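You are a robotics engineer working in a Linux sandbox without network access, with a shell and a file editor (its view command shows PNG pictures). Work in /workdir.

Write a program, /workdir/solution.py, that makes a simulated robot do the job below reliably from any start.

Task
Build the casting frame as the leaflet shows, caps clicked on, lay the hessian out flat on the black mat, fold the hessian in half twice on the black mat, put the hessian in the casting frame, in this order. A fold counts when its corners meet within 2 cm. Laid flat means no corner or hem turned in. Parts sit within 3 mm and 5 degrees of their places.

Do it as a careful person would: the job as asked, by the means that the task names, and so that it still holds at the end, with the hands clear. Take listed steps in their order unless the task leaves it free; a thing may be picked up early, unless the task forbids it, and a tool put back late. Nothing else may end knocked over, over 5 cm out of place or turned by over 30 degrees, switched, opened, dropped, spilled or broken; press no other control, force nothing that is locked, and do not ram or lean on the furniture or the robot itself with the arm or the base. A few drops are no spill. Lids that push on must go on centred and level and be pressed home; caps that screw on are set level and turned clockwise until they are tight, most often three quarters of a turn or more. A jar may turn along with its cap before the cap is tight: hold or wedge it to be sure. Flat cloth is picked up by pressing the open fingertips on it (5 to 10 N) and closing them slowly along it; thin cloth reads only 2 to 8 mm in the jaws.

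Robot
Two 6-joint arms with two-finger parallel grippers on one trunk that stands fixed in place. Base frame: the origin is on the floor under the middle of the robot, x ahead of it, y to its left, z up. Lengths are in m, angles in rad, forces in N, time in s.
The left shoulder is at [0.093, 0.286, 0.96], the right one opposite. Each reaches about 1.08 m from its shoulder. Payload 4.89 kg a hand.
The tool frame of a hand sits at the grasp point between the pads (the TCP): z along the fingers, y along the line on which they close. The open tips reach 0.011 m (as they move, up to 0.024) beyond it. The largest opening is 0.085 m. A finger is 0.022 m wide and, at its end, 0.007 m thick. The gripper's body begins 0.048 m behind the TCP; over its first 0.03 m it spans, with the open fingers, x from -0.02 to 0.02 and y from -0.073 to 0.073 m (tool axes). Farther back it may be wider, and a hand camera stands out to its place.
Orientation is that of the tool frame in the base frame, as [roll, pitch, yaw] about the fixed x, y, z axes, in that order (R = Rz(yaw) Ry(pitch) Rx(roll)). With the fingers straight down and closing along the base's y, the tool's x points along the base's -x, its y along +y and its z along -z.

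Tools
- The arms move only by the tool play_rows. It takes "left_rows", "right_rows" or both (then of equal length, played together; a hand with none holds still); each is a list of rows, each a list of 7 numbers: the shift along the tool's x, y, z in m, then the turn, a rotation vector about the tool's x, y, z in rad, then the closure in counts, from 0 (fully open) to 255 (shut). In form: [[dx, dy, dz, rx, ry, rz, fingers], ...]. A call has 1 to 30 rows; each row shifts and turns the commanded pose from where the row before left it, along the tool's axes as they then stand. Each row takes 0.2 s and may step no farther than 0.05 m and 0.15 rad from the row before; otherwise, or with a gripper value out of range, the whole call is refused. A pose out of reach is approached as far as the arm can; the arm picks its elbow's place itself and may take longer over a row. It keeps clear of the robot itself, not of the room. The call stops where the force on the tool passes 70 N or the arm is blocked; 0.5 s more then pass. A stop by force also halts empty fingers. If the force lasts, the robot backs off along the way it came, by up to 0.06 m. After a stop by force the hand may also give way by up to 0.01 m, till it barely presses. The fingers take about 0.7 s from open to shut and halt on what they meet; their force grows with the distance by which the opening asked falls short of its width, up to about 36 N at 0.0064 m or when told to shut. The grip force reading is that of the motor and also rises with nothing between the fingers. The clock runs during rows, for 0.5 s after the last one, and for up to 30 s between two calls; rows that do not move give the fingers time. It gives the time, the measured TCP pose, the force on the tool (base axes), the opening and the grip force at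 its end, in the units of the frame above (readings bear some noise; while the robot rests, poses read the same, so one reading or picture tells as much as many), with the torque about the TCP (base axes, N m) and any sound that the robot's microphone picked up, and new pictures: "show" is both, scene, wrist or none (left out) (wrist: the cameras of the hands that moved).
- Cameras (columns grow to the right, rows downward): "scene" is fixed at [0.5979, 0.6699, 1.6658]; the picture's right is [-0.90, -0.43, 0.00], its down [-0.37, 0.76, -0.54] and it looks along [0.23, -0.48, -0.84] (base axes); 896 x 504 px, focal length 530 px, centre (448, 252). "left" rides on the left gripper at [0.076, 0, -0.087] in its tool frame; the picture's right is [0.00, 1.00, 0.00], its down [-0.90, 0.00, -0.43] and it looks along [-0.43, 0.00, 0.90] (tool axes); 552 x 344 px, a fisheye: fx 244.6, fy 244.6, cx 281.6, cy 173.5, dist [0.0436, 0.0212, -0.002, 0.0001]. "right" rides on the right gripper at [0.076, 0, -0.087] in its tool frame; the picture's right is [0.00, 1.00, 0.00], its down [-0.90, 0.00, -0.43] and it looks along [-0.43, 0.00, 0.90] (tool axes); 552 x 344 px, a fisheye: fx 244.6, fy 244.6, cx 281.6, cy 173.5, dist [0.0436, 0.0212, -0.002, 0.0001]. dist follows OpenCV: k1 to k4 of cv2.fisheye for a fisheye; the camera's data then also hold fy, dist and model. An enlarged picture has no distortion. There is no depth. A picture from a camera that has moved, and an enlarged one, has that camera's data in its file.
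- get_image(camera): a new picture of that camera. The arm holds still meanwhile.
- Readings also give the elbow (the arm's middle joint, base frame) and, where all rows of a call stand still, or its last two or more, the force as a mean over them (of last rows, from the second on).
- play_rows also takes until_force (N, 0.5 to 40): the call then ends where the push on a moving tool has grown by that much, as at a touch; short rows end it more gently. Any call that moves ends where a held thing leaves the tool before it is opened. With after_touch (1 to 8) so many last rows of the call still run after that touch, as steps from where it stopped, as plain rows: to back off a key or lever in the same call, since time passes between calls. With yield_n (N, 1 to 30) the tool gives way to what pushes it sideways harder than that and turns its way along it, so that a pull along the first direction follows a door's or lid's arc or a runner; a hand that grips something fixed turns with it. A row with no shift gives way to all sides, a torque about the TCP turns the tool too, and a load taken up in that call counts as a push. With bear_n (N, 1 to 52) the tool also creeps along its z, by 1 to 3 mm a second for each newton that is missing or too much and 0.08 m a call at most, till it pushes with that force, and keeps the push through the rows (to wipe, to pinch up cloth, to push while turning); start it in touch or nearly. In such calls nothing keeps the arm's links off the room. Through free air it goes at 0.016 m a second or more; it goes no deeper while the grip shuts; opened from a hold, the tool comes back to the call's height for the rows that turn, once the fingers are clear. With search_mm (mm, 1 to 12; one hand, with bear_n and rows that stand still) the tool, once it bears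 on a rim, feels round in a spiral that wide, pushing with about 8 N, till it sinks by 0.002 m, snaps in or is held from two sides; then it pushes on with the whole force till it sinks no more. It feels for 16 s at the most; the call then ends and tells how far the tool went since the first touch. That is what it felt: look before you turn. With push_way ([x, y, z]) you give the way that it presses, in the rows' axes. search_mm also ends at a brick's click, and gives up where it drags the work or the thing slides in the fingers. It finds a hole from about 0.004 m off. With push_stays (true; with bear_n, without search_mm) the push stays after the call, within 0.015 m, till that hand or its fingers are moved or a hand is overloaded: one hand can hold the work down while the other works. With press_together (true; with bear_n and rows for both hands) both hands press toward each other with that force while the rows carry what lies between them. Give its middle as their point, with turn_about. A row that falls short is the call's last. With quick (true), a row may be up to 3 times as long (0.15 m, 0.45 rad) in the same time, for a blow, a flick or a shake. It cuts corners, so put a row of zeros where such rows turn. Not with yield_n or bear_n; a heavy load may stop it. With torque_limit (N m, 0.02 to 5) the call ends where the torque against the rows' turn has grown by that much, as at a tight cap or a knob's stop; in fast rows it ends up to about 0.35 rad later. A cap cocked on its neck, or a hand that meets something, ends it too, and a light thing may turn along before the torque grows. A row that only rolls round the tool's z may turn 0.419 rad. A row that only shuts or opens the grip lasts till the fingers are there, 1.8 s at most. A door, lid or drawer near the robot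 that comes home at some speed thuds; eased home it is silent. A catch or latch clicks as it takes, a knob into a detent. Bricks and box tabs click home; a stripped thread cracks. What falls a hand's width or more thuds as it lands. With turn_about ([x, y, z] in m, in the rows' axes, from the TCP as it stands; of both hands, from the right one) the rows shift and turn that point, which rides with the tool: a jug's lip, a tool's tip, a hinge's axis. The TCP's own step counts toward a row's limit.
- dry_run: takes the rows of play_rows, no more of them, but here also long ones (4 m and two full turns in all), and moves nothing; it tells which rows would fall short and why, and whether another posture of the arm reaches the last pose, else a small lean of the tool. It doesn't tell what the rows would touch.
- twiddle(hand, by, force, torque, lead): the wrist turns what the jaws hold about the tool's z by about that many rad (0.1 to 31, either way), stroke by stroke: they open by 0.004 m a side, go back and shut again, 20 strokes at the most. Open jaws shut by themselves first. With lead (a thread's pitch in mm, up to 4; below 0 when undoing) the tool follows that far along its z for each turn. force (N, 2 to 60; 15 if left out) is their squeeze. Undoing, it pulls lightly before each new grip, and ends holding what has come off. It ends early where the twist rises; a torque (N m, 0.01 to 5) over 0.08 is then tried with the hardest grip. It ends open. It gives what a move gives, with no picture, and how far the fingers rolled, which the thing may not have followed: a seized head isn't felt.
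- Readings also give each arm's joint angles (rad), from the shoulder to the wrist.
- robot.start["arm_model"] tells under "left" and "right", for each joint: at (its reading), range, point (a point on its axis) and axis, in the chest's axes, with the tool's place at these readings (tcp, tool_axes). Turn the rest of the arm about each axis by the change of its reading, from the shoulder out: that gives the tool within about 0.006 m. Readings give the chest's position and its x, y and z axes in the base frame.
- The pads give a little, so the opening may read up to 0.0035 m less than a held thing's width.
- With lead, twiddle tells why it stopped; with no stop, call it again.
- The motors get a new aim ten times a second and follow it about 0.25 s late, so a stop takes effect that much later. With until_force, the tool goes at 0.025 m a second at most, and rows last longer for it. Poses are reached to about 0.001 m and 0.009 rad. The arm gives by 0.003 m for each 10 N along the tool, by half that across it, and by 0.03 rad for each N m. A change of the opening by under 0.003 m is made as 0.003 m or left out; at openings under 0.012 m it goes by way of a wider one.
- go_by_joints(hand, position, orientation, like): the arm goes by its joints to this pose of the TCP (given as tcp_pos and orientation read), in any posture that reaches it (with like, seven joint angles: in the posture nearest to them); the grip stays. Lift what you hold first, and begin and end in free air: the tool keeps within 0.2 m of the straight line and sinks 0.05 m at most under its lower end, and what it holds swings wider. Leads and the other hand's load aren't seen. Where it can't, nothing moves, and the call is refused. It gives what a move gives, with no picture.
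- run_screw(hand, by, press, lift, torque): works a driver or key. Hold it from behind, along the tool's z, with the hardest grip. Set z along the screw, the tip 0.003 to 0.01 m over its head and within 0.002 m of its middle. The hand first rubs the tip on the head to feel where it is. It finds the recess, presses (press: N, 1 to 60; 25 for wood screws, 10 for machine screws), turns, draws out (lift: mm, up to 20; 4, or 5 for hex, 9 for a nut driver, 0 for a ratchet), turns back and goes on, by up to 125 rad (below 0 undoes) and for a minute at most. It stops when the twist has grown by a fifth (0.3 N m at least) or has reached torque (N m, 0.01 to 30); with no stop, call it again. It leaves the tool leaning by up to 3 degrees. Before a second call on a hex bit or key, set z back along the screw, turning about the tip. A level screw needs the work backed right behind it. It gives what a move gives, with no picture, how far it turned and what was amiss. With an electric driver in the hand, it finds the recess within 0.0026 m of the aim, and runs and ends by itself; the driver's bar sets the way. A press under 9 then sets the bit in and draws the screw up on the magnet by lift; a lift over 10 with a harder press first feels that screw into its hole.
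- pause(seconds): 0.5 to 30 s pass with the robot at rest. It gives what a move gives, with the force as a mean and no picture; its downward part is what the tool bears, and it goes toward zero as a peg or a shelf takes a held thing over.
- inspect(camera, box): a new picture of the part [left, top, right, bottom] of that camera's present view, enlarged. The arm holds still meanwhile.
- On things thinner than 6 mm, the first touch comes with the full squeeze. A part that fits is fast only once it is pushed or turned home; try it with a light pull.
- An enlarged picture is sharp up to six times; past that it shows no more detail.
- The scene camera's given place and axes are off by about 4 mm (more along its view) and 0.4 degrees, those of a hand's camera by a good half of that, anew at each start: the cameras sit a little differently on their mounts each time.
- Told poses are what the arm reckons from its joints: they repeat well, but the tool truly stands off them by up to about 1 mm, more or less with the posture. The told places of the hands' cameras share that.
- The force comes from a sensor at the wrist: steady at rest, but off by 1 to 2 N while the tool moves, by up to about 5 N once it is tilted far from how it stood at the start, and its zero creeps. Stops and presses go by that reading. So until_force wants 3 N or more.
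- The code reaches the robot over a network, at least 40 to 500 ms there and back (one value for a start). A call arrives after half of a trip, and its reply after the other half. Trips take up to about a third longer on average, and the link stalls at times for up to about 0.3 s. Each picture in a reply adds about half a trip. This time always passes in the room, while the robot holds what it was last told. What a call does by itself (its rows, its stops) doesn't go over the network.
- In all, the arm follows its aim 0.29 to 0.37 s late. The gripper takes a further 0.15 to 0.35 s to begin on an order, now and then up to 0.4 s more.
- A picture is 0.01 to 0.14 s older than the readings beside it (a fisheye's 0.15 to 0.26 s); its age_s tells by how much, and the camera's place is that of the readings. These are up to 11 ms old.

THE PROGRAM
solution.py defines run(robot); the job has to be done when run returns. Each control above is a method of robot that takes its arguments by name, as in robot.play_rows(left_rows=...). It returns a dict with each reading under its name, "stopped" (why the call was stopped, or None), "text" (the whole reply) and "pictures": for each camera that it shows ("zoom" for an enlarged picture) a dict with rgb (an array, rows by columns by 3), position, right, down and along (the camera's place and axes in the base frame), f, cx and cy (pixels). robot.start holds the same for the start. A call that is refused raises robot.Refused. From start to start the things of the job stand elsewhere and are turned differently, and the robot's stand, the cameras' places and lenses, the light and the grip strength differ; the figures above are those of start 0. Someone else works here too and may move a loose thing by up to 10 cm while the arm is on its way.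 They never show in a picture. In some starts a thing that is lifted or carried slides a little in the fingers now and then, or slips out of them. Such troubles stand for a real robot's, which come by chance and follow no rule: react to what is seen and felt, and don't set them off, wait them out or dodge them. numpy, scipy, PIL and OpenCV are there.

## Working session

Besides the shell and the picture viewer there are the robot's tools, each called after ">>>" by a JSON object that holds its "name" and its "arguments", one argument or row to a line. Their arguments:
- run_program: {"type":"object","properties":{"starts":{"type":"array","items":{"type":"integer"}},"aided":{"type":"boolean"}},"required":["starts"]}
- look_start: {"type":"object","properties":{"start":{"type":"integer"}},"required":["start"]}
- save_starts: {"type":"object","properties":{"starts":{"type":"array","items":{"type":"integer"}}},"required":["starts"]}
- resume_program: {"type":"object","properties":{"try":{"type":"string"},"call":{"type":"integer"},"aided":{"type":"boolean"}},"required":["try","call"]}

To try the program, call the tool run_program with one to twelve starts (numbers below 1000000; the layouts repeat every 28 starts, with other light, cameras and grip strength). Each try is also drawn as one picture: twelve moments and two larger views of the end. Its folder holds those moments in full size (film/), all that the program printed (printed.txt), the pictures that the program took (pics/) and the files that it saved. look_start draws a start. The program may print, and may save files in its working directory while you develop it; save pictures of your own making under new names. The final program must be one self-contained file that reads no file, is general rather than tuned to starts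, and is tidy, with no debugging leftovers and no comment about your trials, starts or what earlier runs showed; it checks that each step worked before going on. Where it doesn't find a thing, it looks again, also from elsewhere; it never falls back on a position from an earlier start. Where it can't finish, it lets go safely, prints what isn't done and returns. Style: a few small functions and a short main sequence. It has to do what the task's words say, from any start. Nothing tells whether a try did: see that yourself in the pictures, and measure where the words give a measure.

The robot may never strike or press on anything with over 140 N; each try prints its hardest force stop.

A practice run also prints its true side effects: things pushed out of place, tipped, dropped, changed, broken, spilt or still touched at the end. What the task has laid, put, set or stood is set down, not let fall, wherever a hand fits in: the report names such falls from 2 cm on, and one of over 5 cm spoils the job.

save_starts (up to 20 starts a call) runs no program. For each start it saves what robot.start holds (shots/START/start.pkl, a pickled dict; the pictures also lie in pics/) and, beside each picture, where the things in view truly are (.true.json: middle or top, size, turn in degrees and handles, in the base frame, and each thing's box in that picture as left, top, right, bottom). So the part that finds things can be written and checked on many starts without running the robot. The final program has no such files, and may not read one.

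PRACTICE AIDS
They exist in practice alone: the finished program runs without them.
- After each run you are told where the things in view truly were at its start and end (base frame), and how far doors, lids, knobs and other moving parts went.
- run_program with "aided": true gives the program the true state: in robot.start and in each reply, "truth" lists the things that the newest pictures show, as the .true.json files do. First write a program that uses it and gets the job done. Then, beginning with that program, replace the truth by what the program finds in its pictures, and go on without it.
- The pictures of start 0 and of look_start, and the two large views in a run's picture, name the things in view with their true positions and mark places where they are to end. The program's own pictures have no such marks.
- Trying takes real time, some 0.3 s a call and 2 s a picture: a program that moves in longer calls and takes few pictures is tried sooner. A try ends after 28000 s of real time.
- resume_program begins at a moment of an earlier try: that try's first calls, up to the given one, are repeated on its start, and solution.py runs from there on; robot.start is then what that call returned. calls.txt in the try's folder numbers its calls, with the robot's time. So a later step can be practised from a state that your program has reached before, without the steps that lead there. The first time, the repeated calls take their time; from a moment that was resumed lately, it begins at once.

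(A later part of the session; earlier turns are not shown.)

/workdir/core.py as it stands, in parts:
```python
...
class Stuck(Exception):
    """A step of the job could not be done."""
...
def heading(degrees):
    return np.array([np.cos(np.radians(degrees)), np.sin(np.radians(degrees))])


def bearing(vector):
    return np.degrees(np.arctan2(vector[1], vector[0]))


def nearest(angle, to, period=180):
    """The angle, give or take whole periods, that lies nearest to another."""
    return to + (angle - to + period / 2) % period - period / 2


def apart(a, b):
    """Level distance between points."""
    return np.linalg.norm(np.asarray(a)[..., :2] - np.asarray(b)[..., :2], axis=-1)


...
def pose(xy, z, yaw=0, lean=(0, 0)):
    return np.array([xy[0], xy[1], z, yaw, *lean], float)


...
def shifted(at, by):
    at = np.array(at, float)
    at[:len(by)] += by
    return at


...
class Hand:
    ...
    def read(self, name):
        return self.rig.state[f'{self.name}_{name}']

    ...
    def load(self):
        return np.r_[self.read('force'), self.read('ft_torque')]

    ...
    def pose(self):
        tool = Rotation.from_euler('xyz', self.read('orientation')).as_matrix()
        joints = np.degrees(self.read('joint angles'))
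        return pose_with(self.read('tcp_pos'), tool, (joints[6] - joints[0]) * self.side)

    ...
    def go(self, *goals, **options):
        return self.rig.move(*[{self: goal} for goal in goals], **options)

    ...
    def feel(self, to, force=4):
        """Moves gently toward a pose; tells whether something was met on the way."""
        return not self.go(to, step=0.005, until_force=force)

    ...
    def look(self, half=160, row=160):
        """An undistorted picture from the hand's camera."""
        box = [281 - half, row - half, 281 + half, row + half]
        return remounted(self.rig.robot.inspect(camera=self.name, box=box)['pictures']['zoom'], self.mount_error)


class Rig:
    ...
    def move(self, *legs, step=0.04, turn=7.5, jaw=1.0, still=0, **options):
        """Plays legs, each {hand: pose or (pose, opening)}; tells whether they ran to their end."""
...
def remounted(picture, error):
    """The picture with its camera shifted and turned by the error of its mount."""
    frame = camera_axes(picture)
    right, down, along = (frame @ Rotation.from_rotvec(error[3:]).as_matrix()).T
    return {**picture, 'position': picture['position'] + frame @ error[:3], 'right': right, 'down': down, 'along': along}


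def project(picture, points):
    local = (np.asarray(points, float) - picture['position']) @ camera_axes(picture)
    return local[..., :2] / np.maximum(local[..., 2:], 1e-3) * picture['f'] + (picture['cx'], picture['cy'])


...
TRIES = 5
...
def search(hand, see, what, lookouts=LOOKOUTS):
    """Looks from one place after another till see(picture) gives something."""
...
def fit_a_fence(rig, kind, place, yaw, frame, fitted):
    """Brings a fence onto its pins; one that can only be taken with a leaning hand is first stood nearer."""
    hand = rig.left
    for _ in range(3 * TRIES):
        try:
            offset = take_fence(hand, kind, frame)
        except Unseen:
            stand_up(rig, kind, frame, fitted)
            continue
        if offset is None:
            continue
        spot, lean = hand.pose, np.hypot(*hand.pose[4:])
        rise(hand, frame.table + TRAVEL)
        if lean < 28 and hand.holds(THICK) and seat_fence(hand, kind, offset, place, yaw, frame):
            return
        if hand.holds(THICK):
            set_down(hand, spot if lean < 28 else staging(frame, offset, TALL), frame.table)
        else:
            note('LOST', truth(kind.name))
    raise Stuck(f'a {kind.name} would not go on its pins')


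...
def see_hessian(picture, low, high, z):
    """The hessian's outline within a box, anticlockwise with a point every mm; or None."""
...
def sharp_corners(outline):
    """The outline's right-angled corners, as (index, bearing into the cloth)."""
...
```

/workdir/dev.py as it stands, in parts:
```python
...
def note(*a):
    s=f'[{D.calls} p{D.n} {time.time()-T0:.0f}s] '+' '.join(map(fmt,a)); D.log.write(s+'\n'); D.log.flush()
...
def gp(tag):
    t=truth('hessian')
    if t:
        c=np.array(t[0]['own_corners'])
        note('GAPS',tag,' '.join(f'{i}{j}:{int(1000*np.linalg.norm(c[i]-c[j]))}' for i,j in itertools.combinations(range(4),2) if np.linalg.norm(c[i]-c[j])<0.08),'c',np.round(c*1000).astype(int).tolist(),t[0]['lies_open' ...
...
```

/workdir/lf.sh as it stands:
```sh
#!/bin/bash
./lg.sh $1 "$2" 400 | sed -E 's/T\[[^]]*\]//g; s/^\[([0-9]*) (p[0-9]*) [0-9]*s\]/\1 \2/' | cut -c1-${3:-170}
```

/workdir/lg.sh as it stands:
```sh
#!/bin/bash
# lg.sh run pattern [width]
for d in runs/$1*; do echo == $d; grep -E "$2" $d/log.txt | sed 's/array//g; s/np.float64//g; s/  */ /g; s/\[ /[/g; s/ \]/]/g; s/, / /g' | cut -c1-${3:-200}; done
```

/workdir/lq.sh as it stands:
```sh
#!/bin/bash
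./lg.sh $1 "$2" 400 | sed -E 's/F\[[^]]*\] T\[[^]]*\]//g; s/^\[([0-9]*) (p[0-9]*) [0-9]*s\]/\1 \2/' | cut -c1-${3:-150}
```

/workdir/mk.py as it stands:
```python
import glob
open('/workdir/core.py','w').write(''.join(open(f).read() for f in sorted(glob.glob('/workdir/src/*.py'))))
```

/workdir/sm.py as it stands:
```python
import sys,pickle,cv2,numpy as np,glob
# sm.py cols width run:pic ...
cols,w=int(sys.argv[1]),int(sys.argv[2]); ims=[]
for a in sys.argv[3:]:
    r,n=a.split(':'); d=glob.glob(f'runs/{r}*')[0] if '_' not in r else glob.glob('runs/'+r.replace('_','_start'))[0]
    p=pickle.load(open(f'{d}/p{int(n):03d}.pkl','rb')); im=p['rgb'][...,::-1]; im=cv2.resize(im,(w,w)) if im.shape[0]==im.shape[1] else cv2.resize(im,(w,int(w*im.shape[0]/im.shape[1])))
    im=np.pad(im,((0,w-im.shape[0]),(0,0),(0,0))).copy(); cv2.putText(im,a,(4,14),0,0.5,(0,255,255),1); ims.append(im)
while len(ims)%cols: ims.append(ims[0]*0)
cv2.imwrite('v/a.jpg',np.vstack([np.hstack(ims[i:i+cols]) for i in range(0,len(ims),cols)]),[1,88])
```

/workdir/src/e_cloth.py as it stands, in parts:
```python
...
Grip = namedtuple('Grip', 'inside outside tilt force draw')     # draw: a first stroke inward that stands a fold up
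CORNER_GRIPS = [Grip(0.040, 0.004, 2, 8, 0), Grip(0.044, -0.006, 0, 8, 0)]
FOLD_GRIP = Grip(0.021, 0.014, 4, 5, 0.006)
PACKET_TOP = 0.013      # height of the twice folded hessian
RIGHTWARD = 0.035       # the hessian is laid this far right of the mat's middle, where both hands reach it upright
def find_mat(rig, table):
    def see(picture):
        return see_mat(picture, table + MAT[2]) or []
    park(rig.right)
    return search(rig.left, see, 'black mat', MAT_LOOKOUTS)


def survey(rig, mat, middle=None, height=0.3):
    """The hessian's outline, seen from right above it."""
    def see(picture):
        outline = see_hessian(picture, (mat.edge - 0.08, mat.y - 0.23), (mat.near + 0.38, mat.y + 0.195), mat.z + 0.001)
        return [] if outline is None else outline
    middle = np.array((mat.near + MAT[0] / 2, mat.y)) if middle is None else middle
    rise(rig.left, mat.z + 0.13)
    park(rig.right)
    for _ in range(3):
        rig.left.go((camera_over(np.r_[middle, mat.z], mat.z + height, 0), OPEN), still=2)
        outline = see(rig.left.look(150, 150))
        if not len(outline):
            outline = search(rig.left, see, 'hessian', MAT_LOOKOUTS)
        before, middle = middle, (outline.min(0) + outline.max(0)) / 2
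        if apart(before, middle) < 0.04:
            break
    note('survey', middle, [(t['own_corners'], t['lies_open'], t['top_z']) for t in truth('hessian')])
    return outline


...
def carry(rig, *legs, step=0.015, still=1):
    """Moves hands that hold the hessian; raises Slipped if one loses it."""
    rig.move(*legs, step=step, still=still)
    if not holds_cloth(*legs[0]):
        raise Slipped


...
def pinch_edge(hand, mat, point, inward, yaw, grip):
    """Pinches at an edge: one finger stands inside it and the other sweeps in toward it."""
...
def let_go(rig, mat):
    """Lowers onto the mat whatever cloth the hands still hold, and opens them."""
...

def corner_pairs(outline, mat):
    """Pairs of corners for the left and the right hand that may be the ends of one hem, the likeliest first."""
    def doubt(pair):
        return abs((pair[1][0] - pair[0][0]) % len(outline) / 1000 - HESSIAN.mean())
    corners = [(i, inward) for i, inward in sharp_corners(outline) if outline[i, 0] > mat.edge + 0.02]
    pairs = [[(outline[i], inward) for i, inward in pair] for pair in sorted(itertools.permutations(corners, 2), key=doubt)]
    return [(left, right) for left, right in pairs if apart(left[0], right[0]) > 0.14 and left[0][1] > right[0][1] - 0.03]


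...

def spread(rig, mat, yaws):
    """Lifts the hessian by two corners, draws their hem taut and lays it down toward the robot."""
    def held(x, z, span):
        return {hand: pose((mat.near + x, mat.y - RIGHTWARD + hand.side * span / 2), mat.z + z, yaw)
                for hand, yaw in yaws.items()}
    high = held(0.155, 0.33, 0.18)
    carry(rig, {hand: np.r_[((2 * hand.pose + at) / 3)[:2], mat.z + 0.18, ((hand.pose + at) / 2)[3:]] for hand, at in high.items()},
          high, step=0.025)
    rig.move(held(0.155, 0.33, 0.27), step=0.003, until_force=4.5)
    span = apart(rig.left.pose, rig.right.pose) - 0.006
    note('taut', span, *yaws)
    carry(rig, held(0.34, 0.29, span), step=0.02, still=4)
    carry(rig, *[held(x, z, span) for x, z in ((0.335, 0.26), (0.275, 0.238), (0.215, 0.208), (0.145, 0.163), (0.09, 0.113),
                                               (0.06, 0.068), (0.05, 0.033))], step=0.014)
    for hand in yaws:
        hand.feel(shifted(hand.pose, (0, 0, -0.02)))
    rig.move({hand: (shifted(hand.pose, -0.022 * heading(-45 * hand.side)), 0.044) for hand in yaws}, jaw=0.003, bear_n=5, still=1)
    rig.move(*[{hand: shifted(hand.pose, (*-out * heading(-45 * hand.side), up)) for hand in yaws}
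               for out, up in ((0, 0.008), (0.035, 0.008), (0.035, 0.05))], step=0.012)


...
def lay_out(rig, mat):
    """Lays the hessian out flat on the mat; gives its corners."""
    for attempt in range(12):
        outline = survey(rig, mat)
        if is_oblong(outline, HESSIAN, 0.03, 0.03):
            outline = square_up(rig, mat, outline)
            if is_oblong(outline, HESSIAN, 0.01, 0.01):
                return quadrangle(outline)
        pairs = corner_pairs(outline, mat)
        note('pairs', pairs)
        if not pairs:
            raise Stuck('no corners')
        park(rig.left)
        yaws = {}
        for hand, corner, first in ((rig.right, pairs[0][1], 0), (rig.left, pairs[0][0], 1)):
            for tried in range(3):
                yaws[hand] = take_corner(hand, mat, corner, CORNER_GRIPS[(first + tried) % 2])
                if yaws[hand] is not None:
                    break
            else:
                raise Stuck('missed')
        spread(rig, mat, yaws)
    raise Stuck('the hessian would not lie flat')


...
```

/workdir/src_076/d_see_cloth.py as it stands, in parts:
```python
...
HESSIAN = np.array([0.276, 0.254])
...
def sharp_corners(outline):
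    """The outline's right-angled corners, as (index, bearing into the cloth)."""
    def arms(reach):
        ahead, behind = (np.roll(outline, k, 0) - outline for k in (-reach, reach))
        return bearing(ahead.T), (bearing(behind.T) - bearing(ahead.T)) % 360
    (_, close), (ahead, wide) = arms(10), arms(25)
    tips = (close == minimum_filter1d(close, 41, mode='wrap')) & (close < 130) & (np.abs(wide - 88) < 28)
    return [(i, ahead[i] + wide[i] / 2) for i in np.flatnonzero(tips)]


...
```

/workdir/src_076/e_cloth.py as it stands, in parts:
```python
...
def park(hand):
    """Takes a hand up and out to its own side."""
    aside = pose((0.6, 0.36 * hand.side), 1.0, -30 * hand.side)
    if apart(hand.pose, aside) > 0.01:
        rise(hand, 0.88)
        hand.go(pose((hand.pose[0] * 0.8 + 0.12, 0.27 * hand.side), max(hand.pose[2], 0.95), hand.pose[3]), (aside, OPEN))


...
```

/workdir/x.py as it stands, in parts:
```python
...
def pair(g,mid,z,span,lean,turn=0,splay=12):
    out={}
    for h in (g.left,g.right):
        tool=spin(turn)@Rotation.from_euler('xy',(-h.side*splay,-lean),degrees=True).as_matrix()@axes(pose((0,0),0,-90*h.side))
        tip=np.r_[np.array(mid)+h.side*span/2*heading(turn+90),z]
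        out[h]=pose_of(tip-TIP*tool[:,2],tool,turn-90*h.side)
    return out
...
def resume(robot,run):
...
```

```bash
cd /workdir && python3 sm.py 4 320 084_{74,75,76,77,78,79,80,81}:8 084_75:9 084_76:9 084_77:9 084_78:9; ./lf.sh 084 'pairs|pinch [LR][^L]*$' | awk '/==/{n=0} n++<5' | sed -E 's/F\[[^]]*\]//' | cut -c1-170; grep pairs runs/083*/log.txt | cut -c1-200 | sed 's/array//g; s/np.float64//g'
```

```text
== runs/084_start74
17 p8 pairs [((([0.6808 -0.031]) (-13.930624409682736)) (([0.866  -0.1161]) (183.04394008973958))) ((([0.834  0.0871]) (215.78380497958025)) (([0.6808 -0.031]) (-13.93062
23 p8 pinch R[0.8272 -0.1183 0.7676][92.9 -2. -0.2]   w=0.0015
28 p8 pinch L[0.7239 -0.0416 0.7681][-103.8 0.3 -0.1]   w=0.0029
70 p12 pinch L[0.664 -0.0573 0.7712][0.4 0.2 -0.2]   w=0.0029 R[0.8859 -0.0525 0.7709][0.5 0.3 0.] F[-0.1 0.4 -0.2]  w=0.0025
== runs/084_start75
17 p8 pairs [((([0.6791 -0.0321]) (-10.103901307586398)) (([0.866  -0.1141]) (184.03343577574793))) ((([0.7868 0.1087]) (-57.942109122699975)) (([0.6791 -0.0321]) (-10.10
23 p8 pinch R[0.8269 -0.1157 0.767][94.1 -1.9 -0.]   w=0.0017
28 p8 pinch L[0.7231 -0.0396 0.7676][-100. 0. -0.2]   w=0.0021
60 p11 pairs [((([0.6319 0.0754]) (-40.01291807847523)) (([0.6533 -0.1766]) (48.39294168821453))) ((([0.9062 0.0879]) (-133.74504255256042)) (([0.6319 0.0754]) (-40.01291
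== runs/084_start76
17 p8 pairs [((([0.6791 -0.0319]) (-12.817843724622307)) (([0.8658 -0.1149]) (186.34142989473793))) ((([0.7653 0.091]) (6.320084325316685)) (([0.6791 -0.0319]) (-12.81784
23 p8 pinch R[0.8268 -0.119 0.7678][96.2 -1.7 -0.2]   w=0.0036
28 p8 pinch L[0.7228 -0.0415 0.7668][-102.8 -0.1 -0.1]   w=0.0023
66 p14 pairs [((([0.6364 -0.1934]) (52.0042389797743)) (([0.9073 -0.1902]) (136.4660763291094))) ((([0.9003 0.0659]) (225.21743634262322)) (([0.6221 0.0494]) (-40.9626461
== runs/084_start77
17 p8 pairs [((([0.8334 0.0906]) (211.5945506607194)) (([0.68  -0.0288]) (-13.297021079396728))) ((([0.68  -0.0288]) (-13.297021079396728)) (([0.8676 -0.1128]) (183.72553
23 p8 pinch R[0.7183 -0.0376 0.7678][76.7 2.2 -0.5]   w=0.0024
28 p8 pinch L[0.7962 0.0679 0.7717][-58.3 0.2 0.]   w=0.0024
42 p9 pairs [((([0.8666 0.0238]) (217.85539593275308)) (([0.6247 0.0516]) (-29.408133780606292))) ((([0.8666 0.0238]) (217.85539593275308)) (([0.6401 0.0304]) (92.5022135
== runs/084_start78
17 p8 pairs [((([0.6797 -0.0322]) (-9.700554317236652)) (([0.8669 -0.1118]) (188.3179215246094))) ((([0.832  0.0903]) (215.60287856773283)) (([0.6797 -0.0322]) (-9.700554
23 p8 pinch R[0.8285 -0.1169 0.7676][98.1 -1.8 0.]   w=0.0032
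28 p8 pinch L[0.7234 -0.0405 0.7686][-99.5 -0.2 -0.4]   w=0.0023
66 p14 pairs [((([0.6266 -0.2029]) (47.42059326891975)) (([0.8948 -0.196]) (136.92383278321358))) ((([0.8849 0.0608]) (-133.2422935294753)) (([0.6266 -0.2029]) (47.420593
== runs/084_start79
17 p8 pairs [((([0.6811 -0.029]) (-11.880610938320231)) (([0.8664 -0.1117]) (186.7205452246733))) ((([0.8323 0.0931]) (219.32265500161273)) (([0.6811 -0.029]) (-11.880610
23 p8 pinch R[0.8274 -0.1164 0.7672][96.7 -1.9 -0.3]   w=0.002
28 p8 pinch L[0.7241 -0.0373 0.7676][-102. -0. 0.2]   w=0.0027
67 p11 pinch L[0.6651 -0.0459 0.7678][-0. -0. -0.1]   w=0.0024 R[0.8885 -0.0442 0.7676][0.3 0. -0.1] F[-0.7 2.1 2.8]  w=0.0024
== runs/084_start80
== runs/084_start81
17 p8 pairs [((([0.8334 0.0898]) (214.90298483638884)) (([0.6802 -0.031]) (-11.922971512821348))) ((([0.6802 -0.031]) (-11.922971512821348)) (([0.8682 -0.1153]) (183.7370
23 p8 pinch R[0.7199 -0.0387 0.7671][78.2 2.3 -0.4]   w=0.0027
28 p8 pinch L[0.798 0.0641 0.7707][-55.2 0. 0.]   w=0.0024
42 p9 pairs [((([0.8771 0.019]) (218.90282308179374)) (([0.6293 0.0097]) (75.53910786550819))) ((([0.6293 0.0097]) (75.53910786550819)) (([0.8879 -0.0966]) (141.889403285
runs/083_start68/log.txt:[346 p31 571s] pairs [((([ 0.6792, -0.0309]), (-11.36851420194671)), (([ 0.8661, -0.1137]), (184.74898402194754))), ((([0.7873, 0.107 ]), np
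runs/083_start69/log.txt:[461 p67 815s] pairs [((([ 0.6813, -0.0309]), (-11.031366406268518)), (([ 0.8684, -0.1128]), (185.38670561817096))), ((([0.7879, 0.1095]), n
runs/083_start70/log.txt:[326 p35 471s] pairs [((([ 0.6794, -0.0302]), (-11.70104590465072)), (([ 0.8663, -0.1154]), (181.02403874575663))), ((([0.7879, 0.1081]), np
runs/083_start70/log.txt:[452 p57 946s] pairs []
runs/083_start71/log.txt:[334 p32 518s] pairs [((([ 0.6819, -0.0304]), (-12.998246587967884)), (([ 0.8684, -0.1151]), (181.54857271457064))), ((([0.7884, 0.1063]), n
runs/083_start72/log.txt:[348 p32 611s] pairs [((([ 0.6787, -0.0294]), (-11.856701626400252)), (([ 0.8655, -0.1125]), (184.02497050652633))), ((([0.8321, 0.0899]), n
runs/083_start73/log.txt:[649 p103 1033s] pairs [((([ 0.6783, -0.0312]), (-11.216481415871236)), (([ 0.8648, -0.1144]), (182.23405348607656))), ((([0.7852, 0.1067]),
```

View /workdir/v/a.jpg

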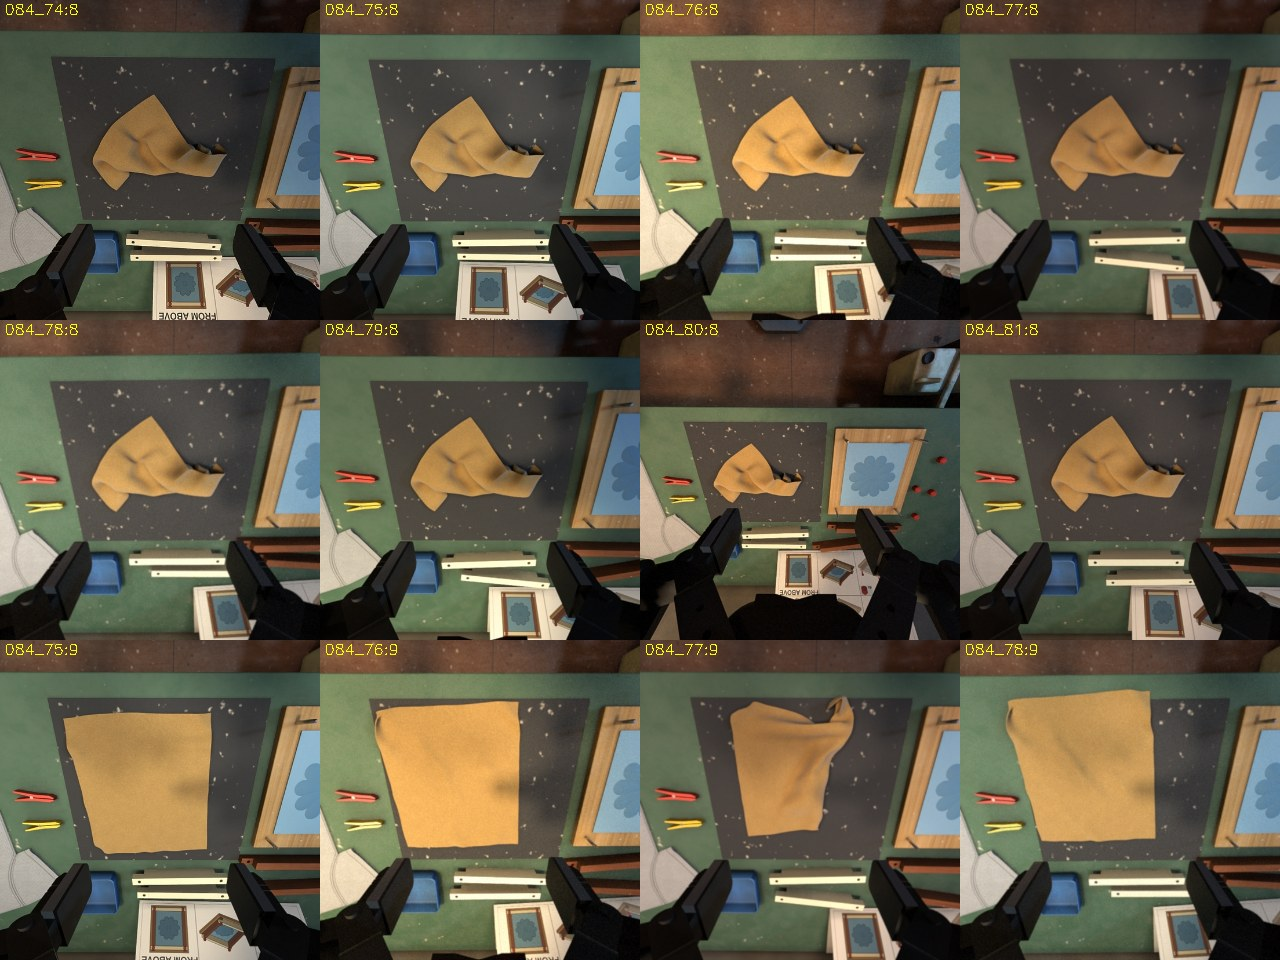

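```bash
cd /workdir && cat > t_ev.py <<'E'
import glob,re,numpy as np,sys
for d in sorted(sum((glob.glob('runs/'+a+'*') for a in sys.argv[1:]),[])):
    L=open(d+'/log.txt').read().split('\n'); out=[]
    for i,l in enumerate(L):
        m=re.search(r'GAPS (even|frame|fold2|released|pinched) .* c (\[\[.*\]\])',l)
        if m:
            c=np.array(eval(m.group(2))); o=np.argsort(c[:,2]); lo=[o[0],o[0]^1]; hi=[k for k in range(4) if k not in lo]
            if m.group(1)=='even':
                d2=c[hi].mean(0)-c[lo].mean(0); out.append('%.0f:(%d,%d,z%d)'%(1000*float(L[i-1].split()[-1]),d2[0],d2[1],c[:,2].max()))
            else:
                d2=c[hi].mean(0)-c[lo].mean(0); out.append('%s(%d,%d)'%(m.group(1)[:3],d2[0],d2[1])+('max%d'%max(np.linalg.norm(a-b) for a in c for b in c) if m.group(1) in('frame','fold2') else ''))
    if out: print(d[5:],' '.join(out))
E
python3 t_ev.py 084; python3 - <<'E'
import pickle,cv2,numpy as np,glob
from core import *
ims=[]
for a,pt in (('76:9',(0.63,-0.19)),('76:14',(0.63,-0.19)),('78:9',(0.63,-0.19)),('78:14',(0.63,-0.19)),('75:9',(0.9,-0.17)),('75:11',(0.9,-0.17)),('74:14',None),('74:21',None)):
    s,n=a.split(':'); p=pickle.load(open(f'runs/084_start{s}/p{int(n):03d}.pkl','rb')); im=np.ascontiguousarray(p['rgb'][...,::-1])
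    if pt: u,v=project(p,(*pt,0.743)); im=cv2.getRectSubPix(im,(200,200),(float(u),float(v)))
    im=cv2.resize(im,(320,320),interpolation=cv2.INTER_CUBIC); cv2.putText(im,a,(4,14),0,0.5,(0,255,255),1); ims.append(im)
cv2.imwrite('v/a.jpg',np.vstack([np.hstack(ims[:4]),np.hstack(ims[4:])]))
E
```

```text
084_start74 -10:(4,1,z751) -4:(11,0,z749) fol(7,3)max10 pin(7,3) rel(-3,-2) -15:(-3,-2,z744) -5:(-4,2,z743) -2:(-3,4,z742) fra(10,6)max19
084_start75 -14:(-2,0,z760) -3:(9,-1,z759) fol(13,-1)max18 pin(14,-1) rel(-11,-3) -16:(-11,-3,z751) -5:(-14,7,z748) -4:(-14,11,z745) fra(3,16)max20
084_start79 -18:(-8,-3,z757) -5:(5,-4,z757) fol(4,-4)max14 pin(10,-3) rel(-2,3) -12:(-2,3,z751) -3:(-2,7,z751) fra(14,10)max22
```

View /workdir/v/a.jpg

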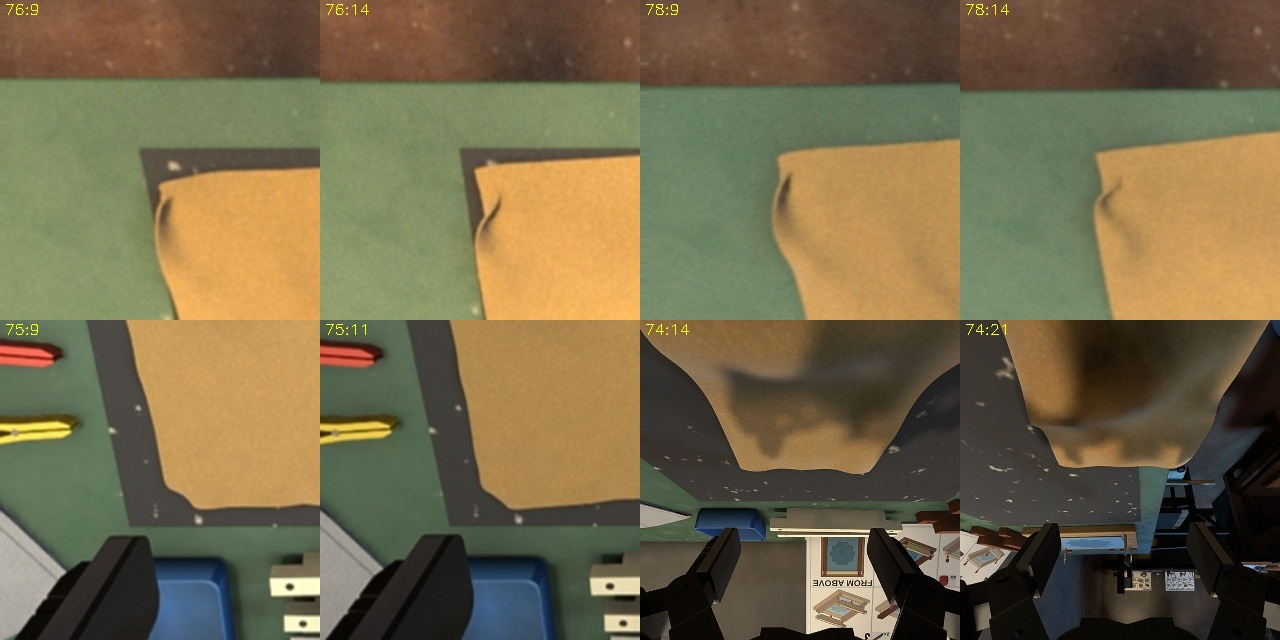

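```bash
cd /workdir && cat > t_cor.py <<'E'
import glob,re,pickle,numpy as np,sys,collections
import core
from core import *
core.note=lambda *a:0
G=collections.defaultdict(list)
for d in sorted(sum((glob.glob('runs/'+a+'*') for a in ('083','084','069','068','067')),[])):
    L=[l for l in open(d+'/log.txt') if '] pairs' in l]
    if not L: continue
    n=int(re.search(r' p(\d+) ',L[0]).group(1)); p=pickle.load(open(f'{d}/p{n:03d}.pkl','rb')); p=remounted(p,p['err'])
    o=see_hessian(p,(0.51,-0.245),(1.005,0.18),0.743)
    p2=pickle.load(open(f'{d}/p007.pkl','rb')); p2=remounted(p2,p2['err']); o2=see_hessian(p2,(0.51,-0.245),(1.005,0.18),0.743)
    for i,inw in sharp_corners(o):
        f=[]
        for r in (10,25,40):
            a,b=o[(i+r)%len(o)]-o[i],o[i-r]-o[i]; f.append((bearing(b)-bearing(a))%360)
        f+= [1000*min(np.linalg.norm(o[(i+s*r)%len(o)]-o[i]) for s in(1,-1)) for r in (25,40)]
        f.append(1000*apart(o2,o[i]).min()); f.append(i)
        G[tuple((o[i]/0.02).round().astype(int).tolist())].append(np.r_[o[i]*1000,f])
print(p['position'],p2['position'],len(o))
for k,v in G.items(): v=np.array(v); print(len(v),v.mean(0).round(0),v.std(0).round(1)[2:])
E
python3 t_cor.py; python3 - <<'E'
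import pickle,cv2,numpy as np
p=pickle.load(open('runs/084_start77/p008.pkl','rb')); im=p['rgb'][...,::-1]; h=len(im)
cv2.imwrite('v/a.jpg',cv2.resize(im[int(h*.25):int(h*.65),int(h*.22):int(h*.78)],None,fx=2,fy=2,interpolation=cv2.INTER_CUBIC)); print(im.shape)
E
```

```text
[ 0.68340159 -0.01583722  1.12921148] [ 6.24308880e-01 -3.95105885e-05  1.10680227e+00] 774
25 [ 867. -114.  115.   97.   88.   24.   38.    1.  266.] [4.6 2.4 1.5 0.3 0.7 0.2 3.1]
16 [787. 108.  78.  71.  86.  24.  35.   6. 559.] [ 6.9  1.8  2.5  0.4  0.7  1.9 16.5]
17 [680. -31. 115. 106. 102.  25.  39.   0. 681.] [3.700e+00 1.300e+00 8.000e-01 2.000e-01 3.000e-01 2.000e-01 2.495e+02]
8 [833.  88. 128. 113. 110.  24.  39.   4. 500.] [2.3 1.9 2.2 0.3 0.3 0.5 6.6]
1 [790. 105.  75.  73.  92.  24.  35.   5. 560.] [0. 0. 0. 0. 0. 0. 0.]
2 [768.  54.  71. 100.  93.  22.  36.   4. 617.] [1.8 1.9 1.1 1.  0.2 0.3 6. ]
2 [775.  39. 114. 107. 130.  24.  22.   3. 694.] [0.5 5.4 3.5 0.6 2.8 0.8 7.5]
3 [832.  91. 123. 114. 113.  24.  39.   3. 505.] [2.4 1.1 1.5 0.4 0.6 0.6 6.1]
7 [787. 111.  81.  71.  82.  24.  35.   5. 551.] [8.5 2.4 2.2 0.5 0.7 2.7 4.7]
8 [679. -29. 116. 107. 102.  24.  39.   0. 761.] [3.9 1.3 0.6 0.3 0.3 0.3 7.3]
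1 [766.  92.  93.  83.  97.  22.  22.   2. 584.] [0. 0. 0. 0. 0. 0. 0.]
(552, 552, 3)
```

View /workdir/v/a.jpg

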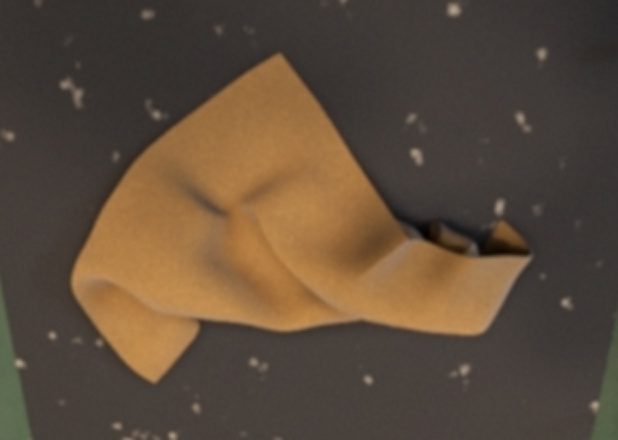

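```bash
cd /workdir && python3 - <<'E'
p='src/e_cloth.py'; s=open(p).read()
a=s.index("def corner_pairs"); b=s.index("def spread")
s=s[:a]+'''def flat_corners(rig, mat, outline):
    """The outline's corners; a second view tells how far each stands off the mat, as the tip of a fold does."""
    rig.left.go(shifted(rig.left.pose, (-0.07, 0.07)), still=2)
    other = see_on_mat(rig.left.look(172, 172), mat)
    other = other if len(other) else outline
    def raised(i):
        return apart(np.roll(outline, 20 - i, 0)[:40, None], other).min(1).max()
    corners = [Corner(outline[i], inward, i / 1000, raised(i) + 0.0002 * max(0, abs(angle - 92) - 12))
               for i, inward, angle in sharp_corners(outline) if outline[i, 0] > mat.edge + 0.015]
    return sorted(corners, key=lambda corner: corner.doubt)


def hem_ends(corners, outline):
    """The two corners, for the left and the right hand, that are likeliest the ends of one hem; or None."""
    def doubt(pair):
        arcs = np.array([1, -1]) * (pair[1].along - pair[0].along) % (len(outline) / 1000)
        return np.abs(arcs - HESSIAN.mean()).min() + 8 * (pair[0].doubt + pair[1].doubt)
    pairs = [(left, right) for left, right in itertools.permutations(corners, 2)
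             if 0.14 < apart(left.tip, right.tip) < 0.295 and left.tip[1] > right.tip[1] + 0.06]
    note('pairs', [(p[0].tip.round(2), p[1].tip.round(2), round(doubt(p), 3)) for p in sorted(pairs, key=doubt)])
    return min([pair for pair in pairs if doubt(pair) < 0.14], key=doubt, default=None)


def take_corner(hand, mat, corner, toward):
    """Pinches a corner; gives the yaw at which the cloth leaves the jaws toward a bearing."""
    turn = nearest(toward - corner.inward, 0, 360)
    yaw = nearest(corner.inward - 90, -30 * hand.side - turn / 2)
    hand.go(pose(corner.tip, mat.z + 0.16, yaw))
    for grip in (CORNER_GRIPS * 2)[hand.side > 0:]:
        if pinch_edge(hand, mat, corner.tip, corner.inward, yaw, grip):
            return yaw + turn
        hand.grip(0.03)
    raise Slipped


def shake_out(rig, mat, corner):
    """Lifts the hessian by one corner and lays it down along the mat, which brings out the others."""
    hand = rig.left if corner.tip[1] > mat.y else rig.right
    yaw = take_corner(hand, mat, corner, -90 * hand.side)
    def held(y, z):
        return {hand: pose((mat.near + 0.15, mat.y + y * hand.side), mat.z + z, yaw)}
    carry(rig, {hand: shifted(hand.pose, (0, 0, 0.2))}, held(-0.17, 0.42), step=0.025, still=4)
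    carry(rig, *[held(*at) for at in ((-0.16, 0.37), (-0.09, 0.33), (0, 0.25), (0.07, 0.16), (0.12, 0.08), (0.14, 0.033))])
    smooth_off(rig, {hand: heading(90 * hand.side)})


def smooth_off(rig, outward):
    """Sets the held corners down and strokes them out as the jaws open; outward is {hand: direction}."""
    for hand in outward:
        hand.feel(shifted(hand.pose, (0, 0, -0.02)))
    rig.move({hand: (shifted(hand.pose, 0.022 * way), 0.044) for hand, way in outward.items()}, jaw=0.003, bear_n=5, still=1)
    rig.move(*[{hand: shifted(hand.pose, (*out * way, up)) for hand, way in outward.items()}
               for out, up in ((0, 0.008), (0.035, 0.008), (0.035, 0.05))], step=0.012)


'''+s[b:]
a=s.index("    for hand in yaws:\n        hand.feel"); b=s.index("def tug")
s=s[:a]+"    smooth_off(rig, {hand: -heading(-45 * hand.side) for hand in yaws})\n\n\n"+s[b:]
s=s.replace('''def spread(rig, mat, yaws):
    """Lifts the hessian by two corners, draws their hem taut and lays it down toward the robot."""
''','''def spread(rig, mat, left, right):
    """Lifts the hessian by two corners, draws their hem taut and lays it down toward the robot."""
    yaws = {hand: take_corner(hand, mat, corner, -45 * hand.side) for hand, corner in ((rig.right, right), (rig.left, left))}
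''')
a=s.index("        pairs = corner_pairs(outline, mat)"); b=s.index("    raise Stuck('the hessian would not lie flat')")
s=s[:a]+'''        corners = flat_corners(rig, mat, outline)
        ends = hem_ends(corners, outline)
        note('corners', [(c.tip.round(3), round(c.doubt, 4)) for c in corners]); gp('lay')
        park(rig.left)
        try:
            spread(rig, mat, *ends) if ends else shake_out(rig, mat, corners[0])
        except Slipped:
            note('SLIPPED lay')
            let_go(rig, mat)
'''+s[b:]
s=s.replace('''    def see(picture):
        outline = see_hessian(picture, (mat.edge - 0.08, mat.y - 0.23), (mat.near + 0.38, mat.y + 0.195), mat.z + 0.001)
        return [] if outline is None else outline
    middle =''','''    def see(picture):
        return see_on_mat(picture, mat)
    middle =''')
s=s.replace('''def survey(''','''def see_on_mat(picture, mat):
    outline = see_hessian(picture, (mat.edge - 0.08, mat.y - 0.23), (mat.near + 0.38, mat.y + 0.195), mat.z + 0.001)
    return [] if outline is None else outline


def survey(''')
s=s.replace("CORNER_GRIPS = [","Corner = namedtuple('Corner', 'tip inward along doubt')         # along: its place on the outline\nCORNER_GRIPS = [")
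s=s.replace("PACKET_TOP = 0.013      # height of the twice folded hessian","PACKET_TOP = 0.006      # height of the twice folded hessian's open end")
open(p,'w').write(s)
p='src/d_see_cloth.py'; s=open(p).read()
s=s.replace('''    """The outline's right-angled corners, as (index, bearing into the cloth)."""''','''    """The outline's corners, as (index, bearing into the cloth, angle)."""''')
s=s.replace("& (close < 130) & (np.abs(wide - 88) < 28)","& (close < 150) & (wide < 135)")
s=s.replace("[(i, ahead[i] + wide[i] / 2) for i","[(i, ahead[i] + wide[i] / 2, wide[i]) for i")
open(p,'w').write(s)
E
python3 mk.py; cat > solution.py <<'E'
import sys; sys.path.insert(0,'/workdir')
from x import *
def run(robot):
    g,L,R,F,mat=resume(robot,'084')
    for k in range(6):
        o=survey(g,mat); cs=flat_corners(g,mat,o); e=hem_ends(cs,o)
        note('corners', [(c.tip.round(3), round(c.doubt, 4)) for c in cs]); gp('lay')
        park(L)
        try: shake_out(g,mat,cs[k%2])
        except Slipped: note('SLIPPED'); let_go(g,mat)
    survey(g,mat)
E
head -18 runs/084_start74/calls.txt | tail -4
```

```text
15 27.9 s inspect
16 29.8 s play_rows
17 30.1 s inspect
18 33.8 s play_rows
```

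>>> {"name": "resume_program", "arguments": {
  "try": "084_start74",
  "call": 15,
  "aided": true
}}

```text
start 74: the program ran to its end; ended at 308 s after 108 calls; force stops 0; side effects: none; picture: runs/085_start74/film.png
truly, at the start (base frame, m): long fence middle [0.949, 0.306, 0.758], turned -91.0 degrees; short fence middle [0.989, 0.013, 0.758], turned -94.0 degrees; long fence middle [0.997, 0.288, 0.758], turned -88.0 degrees; short fence middle [1.03, 0.02, 0.758], turned -90.0 degrees; pin cap middle [0.652, 0.47, 0.749], turned -31.0 degrees; pin cap middle [0.696, 0.483, 0.749], turned 19.0 degrees; pin cap middle [0.737, 0.486, 0.749], turned 19.0 degrees; pin cap middle [0.904, 0.493, 0.749], turned 20.0 degrees; hessian middle [0.782, -0.016, 0.759], its own corners [[0.764, 0.093, 0.743], [0.796, -0.004, 0.743], [0.867, -0.114, 0.743], [0.679, -0.031, 0.743]], 35% lying open; black mat top [0.785, -0.015, 0.742], turned -90.0 degrees; casting frame top [0.77, 0.305, 0.761], turned -90.0 degrees
truly, at the end (base frame, m): long fence middle [0.949, 0.306, 0.758], turned -91.0 degrees; short fence middle [0.989, 0.013, 0.758], turned -94.0 degrees; long fence middle [0.997, 0.288, 0.758], turned -88.0 degrees; short fence middle [1.03, 0.02, 0.758], turned -90.0 degrees; pin cap middle [0.652, 0.47, 0.749], turned -31.0 degrees; pin cap middle [0.696, 0.483, 0.749], turned 19.0 degrees; pin cap middle [0.737, 0.486, 0.749], turned 19.0 degrees; pin cap middle [0.904, 0.493, 0.749], turned 20.0 degrees; hessian middle [0.731, 0.016, 0.757], its own corners [[0.799, 0.144, 0.747], [0.768, -0.002, 0.743], [0.71, -0.153, 0.743], [0.741, 0.056, 0.743]], 39% lying open; black mat top [0.785, -0.015, 0.742], turned -90.0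 degrees; casting frame top [0.77, 0.305, 0.761], turned -90.0 degrees; red peg middle [0.792, -0.261, 0.748], turned -98.0 degrees; yellow peg middle [0.85, -0.26, 0.748], turned -86.0 degrees; grey t-shirt middle [0.894, -0.53, 0.742], its own corners (two of the hem, then the upper outer ends) [[0.634, -0.712, 0.742], [0.634, -0.348, 0.743], [1.021, -0.255, 0.743], [1.021, -0.805, 0.743]], the middle of its top edge [1.118, -0.53, 0.742], 100% lying open
```

```bash
cd /workdir && ./lq.sh 085 'pairs|GAPS|SLIP|\* ' 200 | sed 's/GAPS lay//'; python3 sm.py 4 320 085:{1,3,5,7,9,11,13}
```

```text
== runs/085_start74
4 p2 pairs [(([0.68 -0.03]) ([0.87 -0.12]) (0.032)) (([0.83 0.09]) ([0.68 -0.03]) (0.097)) (([0.83 0.09]) ([0.87 -0.12]) (0.107)) (([0.79 0.11]) ([0.87 -0.12]) (0.128)) (([0.79 0.11]) ([0.68 -0.03]) (
4 p2  c [[764 93 743] [796 -4 743] [867 -114 743] [679 -31 743]] 0.3500 0.7980
22 p4 pairs []
22 p4  13:51 c [[786 183 744] [805 -19 743] [778 -183 743] [761 -46 743]] 0.3900 0.7770
41 p7 pairs [(([0.8  0.14]) ([0.79 -0.11]) (0.085)) (([0.8  0.14]) ([0.8  -0.05]) (0.147)) (([0.75 0.14]) ([0.8  -0.05]) (0.156)) (([0.75 0.14]) ([0.79 -0.11]) (0.192))]
41 p7  c [[801 138 743] [782 -48 743] [735 -168 743] [753 28 743]] 0.3900 0.7940
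59 p9 pairs [(([0.77 0.16]) ([0.81 -0.13]) (0.223))]
59 p9  13:67 c [[767 165 743] [790 0 743] [783 -196 743] [745 -50 743]] 0.3900 0.7820
66 p9 * {'stopped': 'stopped in row 3 (left hand): the held thing left the tool; the commanded pose is now the measured one'}
66 p9 SLIPPED
72 p11 pairs []
72 p11  13:67 c [[762 162 743] [790 0 743] [784 -195 743] [745 -50 743]] 0.3900 0.7820
91 p14 pairs []
91 p14  13:68 c [[760 164 743] [796 3 743] [737 -170 743] [730 23 743]] 0.4300 0.7770
```

View /workdir/v/a.jpg

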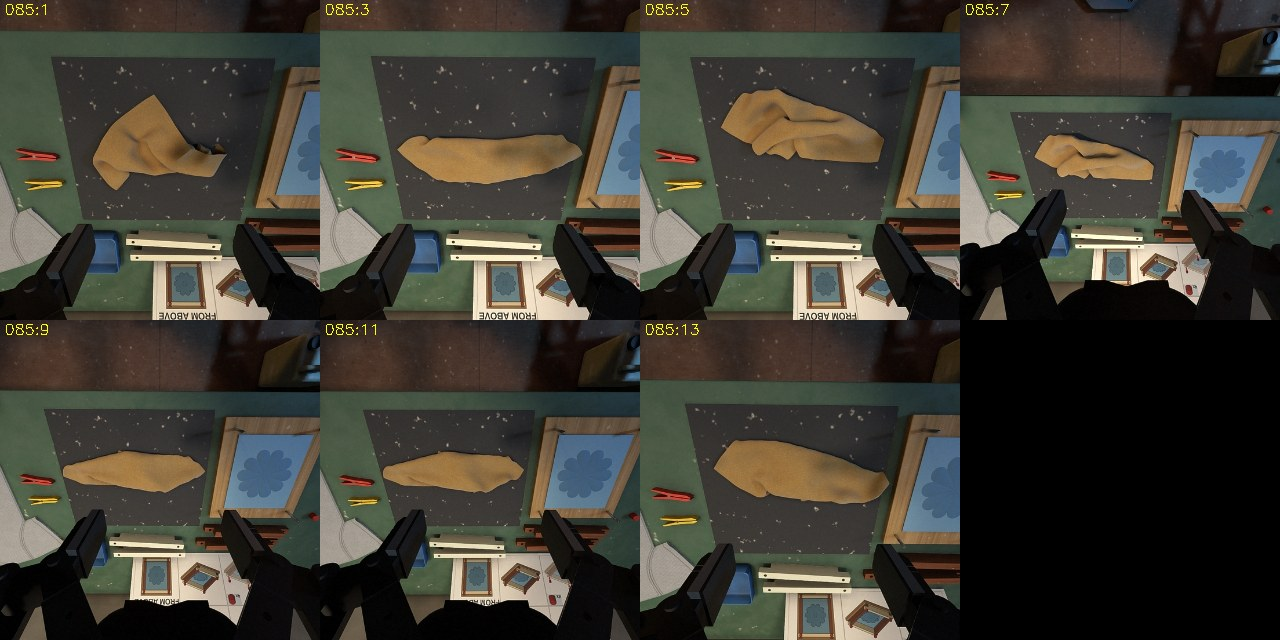

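```bash
cd /workdir && python3 - <<'E'
p='src/e_cloth.py'; s=open(p).read()
s=s.replace("""             if 0.14 < apart(left.tip, right.tip) < 0.295 and left.tip[1] > right.tip[1] + 0.06]""","""             if apart(left.tip, right.tip) > 0.14 and left.tip[1] > right.tip[1] + 0.06 and left.doubt + right.doubt < 0.018]""")
s=s.replace("return min([pair for pair in pairs if doubt(pair) < 0.14], key=doubt, default=None)","return min(pairs, key=doubt, default=None)")
s=s.replace("sorted(pairs, key=doubt)])","sorted(pairs, key=doubt)[:3]])")
s=s.replace("rig.move(held(0.155, 0.33, 0.27), step=0.003, until_force=4.5)","rig.move(held(0.155, 0.33, 0.34), step=0.003, until_force=4.5)")
s=s.replace("((-0.16, 0.37), (-0.09, 0.33), (0, 0.25), (0.07, 0.16), (0.12, 0.08), (0.14, 0.033))","((-0.14, 0.37), (-0.08, 0.33), (0, 0.25), (0.07, 0.16), (0.11, 0.08), (0.125, 0.033))").replace("held(-0.17, 0.42)","held(-0.15, 0.42)")
s=s.replace("mat.y - 0.23), (mat.near + 0.38","mat.y - 0.24), (mat.near + 0.38")
s=s.replace("for attempt in range(12):","for _ in range(3 * TRIES):")
open(p,'w').write(s)
p='src/d_see_cloth.py'; s=open(p).read()
s=s.replace("& (close < 150) & (wide < 135)","& (wide < 150)")
open(p,'w').write(s)
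E
python3 mk.py; cat > solution.py <<'E'
import sys; sys.path.insert(0,'/workdir')
from x import *
def run(robot):
    g,L,R,F,mat=resume(robot,'084')
    try: lay_out(g,mat); gp('flat')
    except Stuck as e: note('STUCK',e)
E
tail -3 runs/085_start74/calls.txt
```

```text
121 305.4 s inspect
122 307.3 s play_rows
123 307.6 s inspect
```

>>> {"name": "resume_program", "arguments": {
  "try": "085_start74",
  "call": 35,
  "aided": true
}}

```text
start 74: the program ran to its end; ended at 1154 s after 433 calls; force stops 0; side effects: none; picture: runs/086_start74/film.png
truly, at the start (base frame, m): long fence middle [0.949, 0.306, 0.758], turned -91.0 degrees; short fence middle [0.989, 0.013, 0.758], turned -94.0 degrees; long fence middle [0.997, 0.288, 0.758], turned -88.0 degrees; short fence middle [1.03, 0.02, 0.758], turned -90.0 degrees; pin cap middle [0.652, 0.47, 0.749], turned -31.0 degrees; pin cap middle [0.696, 0.483, 0.749], turned 19.0 degrees; pin cap middle [0.737, 0.486, 0.749], turned 19.0 degrees; pin cap middle [0.904, 0.493, 0.749], turned 20.0 degrees; hessian middle [0.782, -0.016, 0.759], its own corners [[0.764, 0.093, 0.743], [0.796, -0.004, 0.743], [0.867, -0.114, 0.743], [0.679, -0.031, 0.743]], 35% lying open; black mat top [0.785, -0.015, 0.742], turned -90.0 degrees; casting frame top [0.77, 0.305, 0.761], turned -90.0 degrees
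truly, at the end (base frame, m): long fence middle [0.949, 0.306, 0.758], turned -91.0 degrees; short fence middle [0.989, 0.013, 0.758], turned -94.0 degrees; long fence middle [0.997, 0.288, 0.758], turned -88.0 degrees; short fence middle [1.03, 0.02, 0.758], turned -90.0 degrees; pin cap middle [0.652, 0.47, 0.749], turned -31.0 degrees; pin cap middle [0.696, 0.483, 0.749], turned 19.0 degrees; pin cap middle [0.737, 0.486, 0.749], turned 19.0 degrees; pin cap middle [0.904, 0.493, 0.749], turned 20.0 degrees; hessian middle [0.681, -0.022, 0.757], its own corners [[0.714, -0.044, 0.743], [0.691, -0.005, 0.744], [0.725, 0.039, 0.772], [0.655, -0.106, 0.774]], 27% lying open; black mat top [0.785, -0.015, 0.742], turned -90.0 degrees; casting frame top [0.77, 0.305, 0.761], turned -90.0 degrees; red peg middle [0.792, -0.261, 0.748], turned -98.0 degrees; yellow peg middle [0.85, -0.26, 0.748], turned -86.0 degrees; blue tin middle [1.03, -0.17, 0.757], turned -90.0 degrees; grey t-shirt middle [0.894, -0.53, 0.742], its own corners (two of the hem, then the upper outer ends) [[0.634, -0.712, 0.742], [0.634, -0.348, 0.743], [1.021, -0.255, 0.743], [1.021, -0.805, 0.743]], the middle of its top edge [1.118, -0.53, 0.742], 100% lying open
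```

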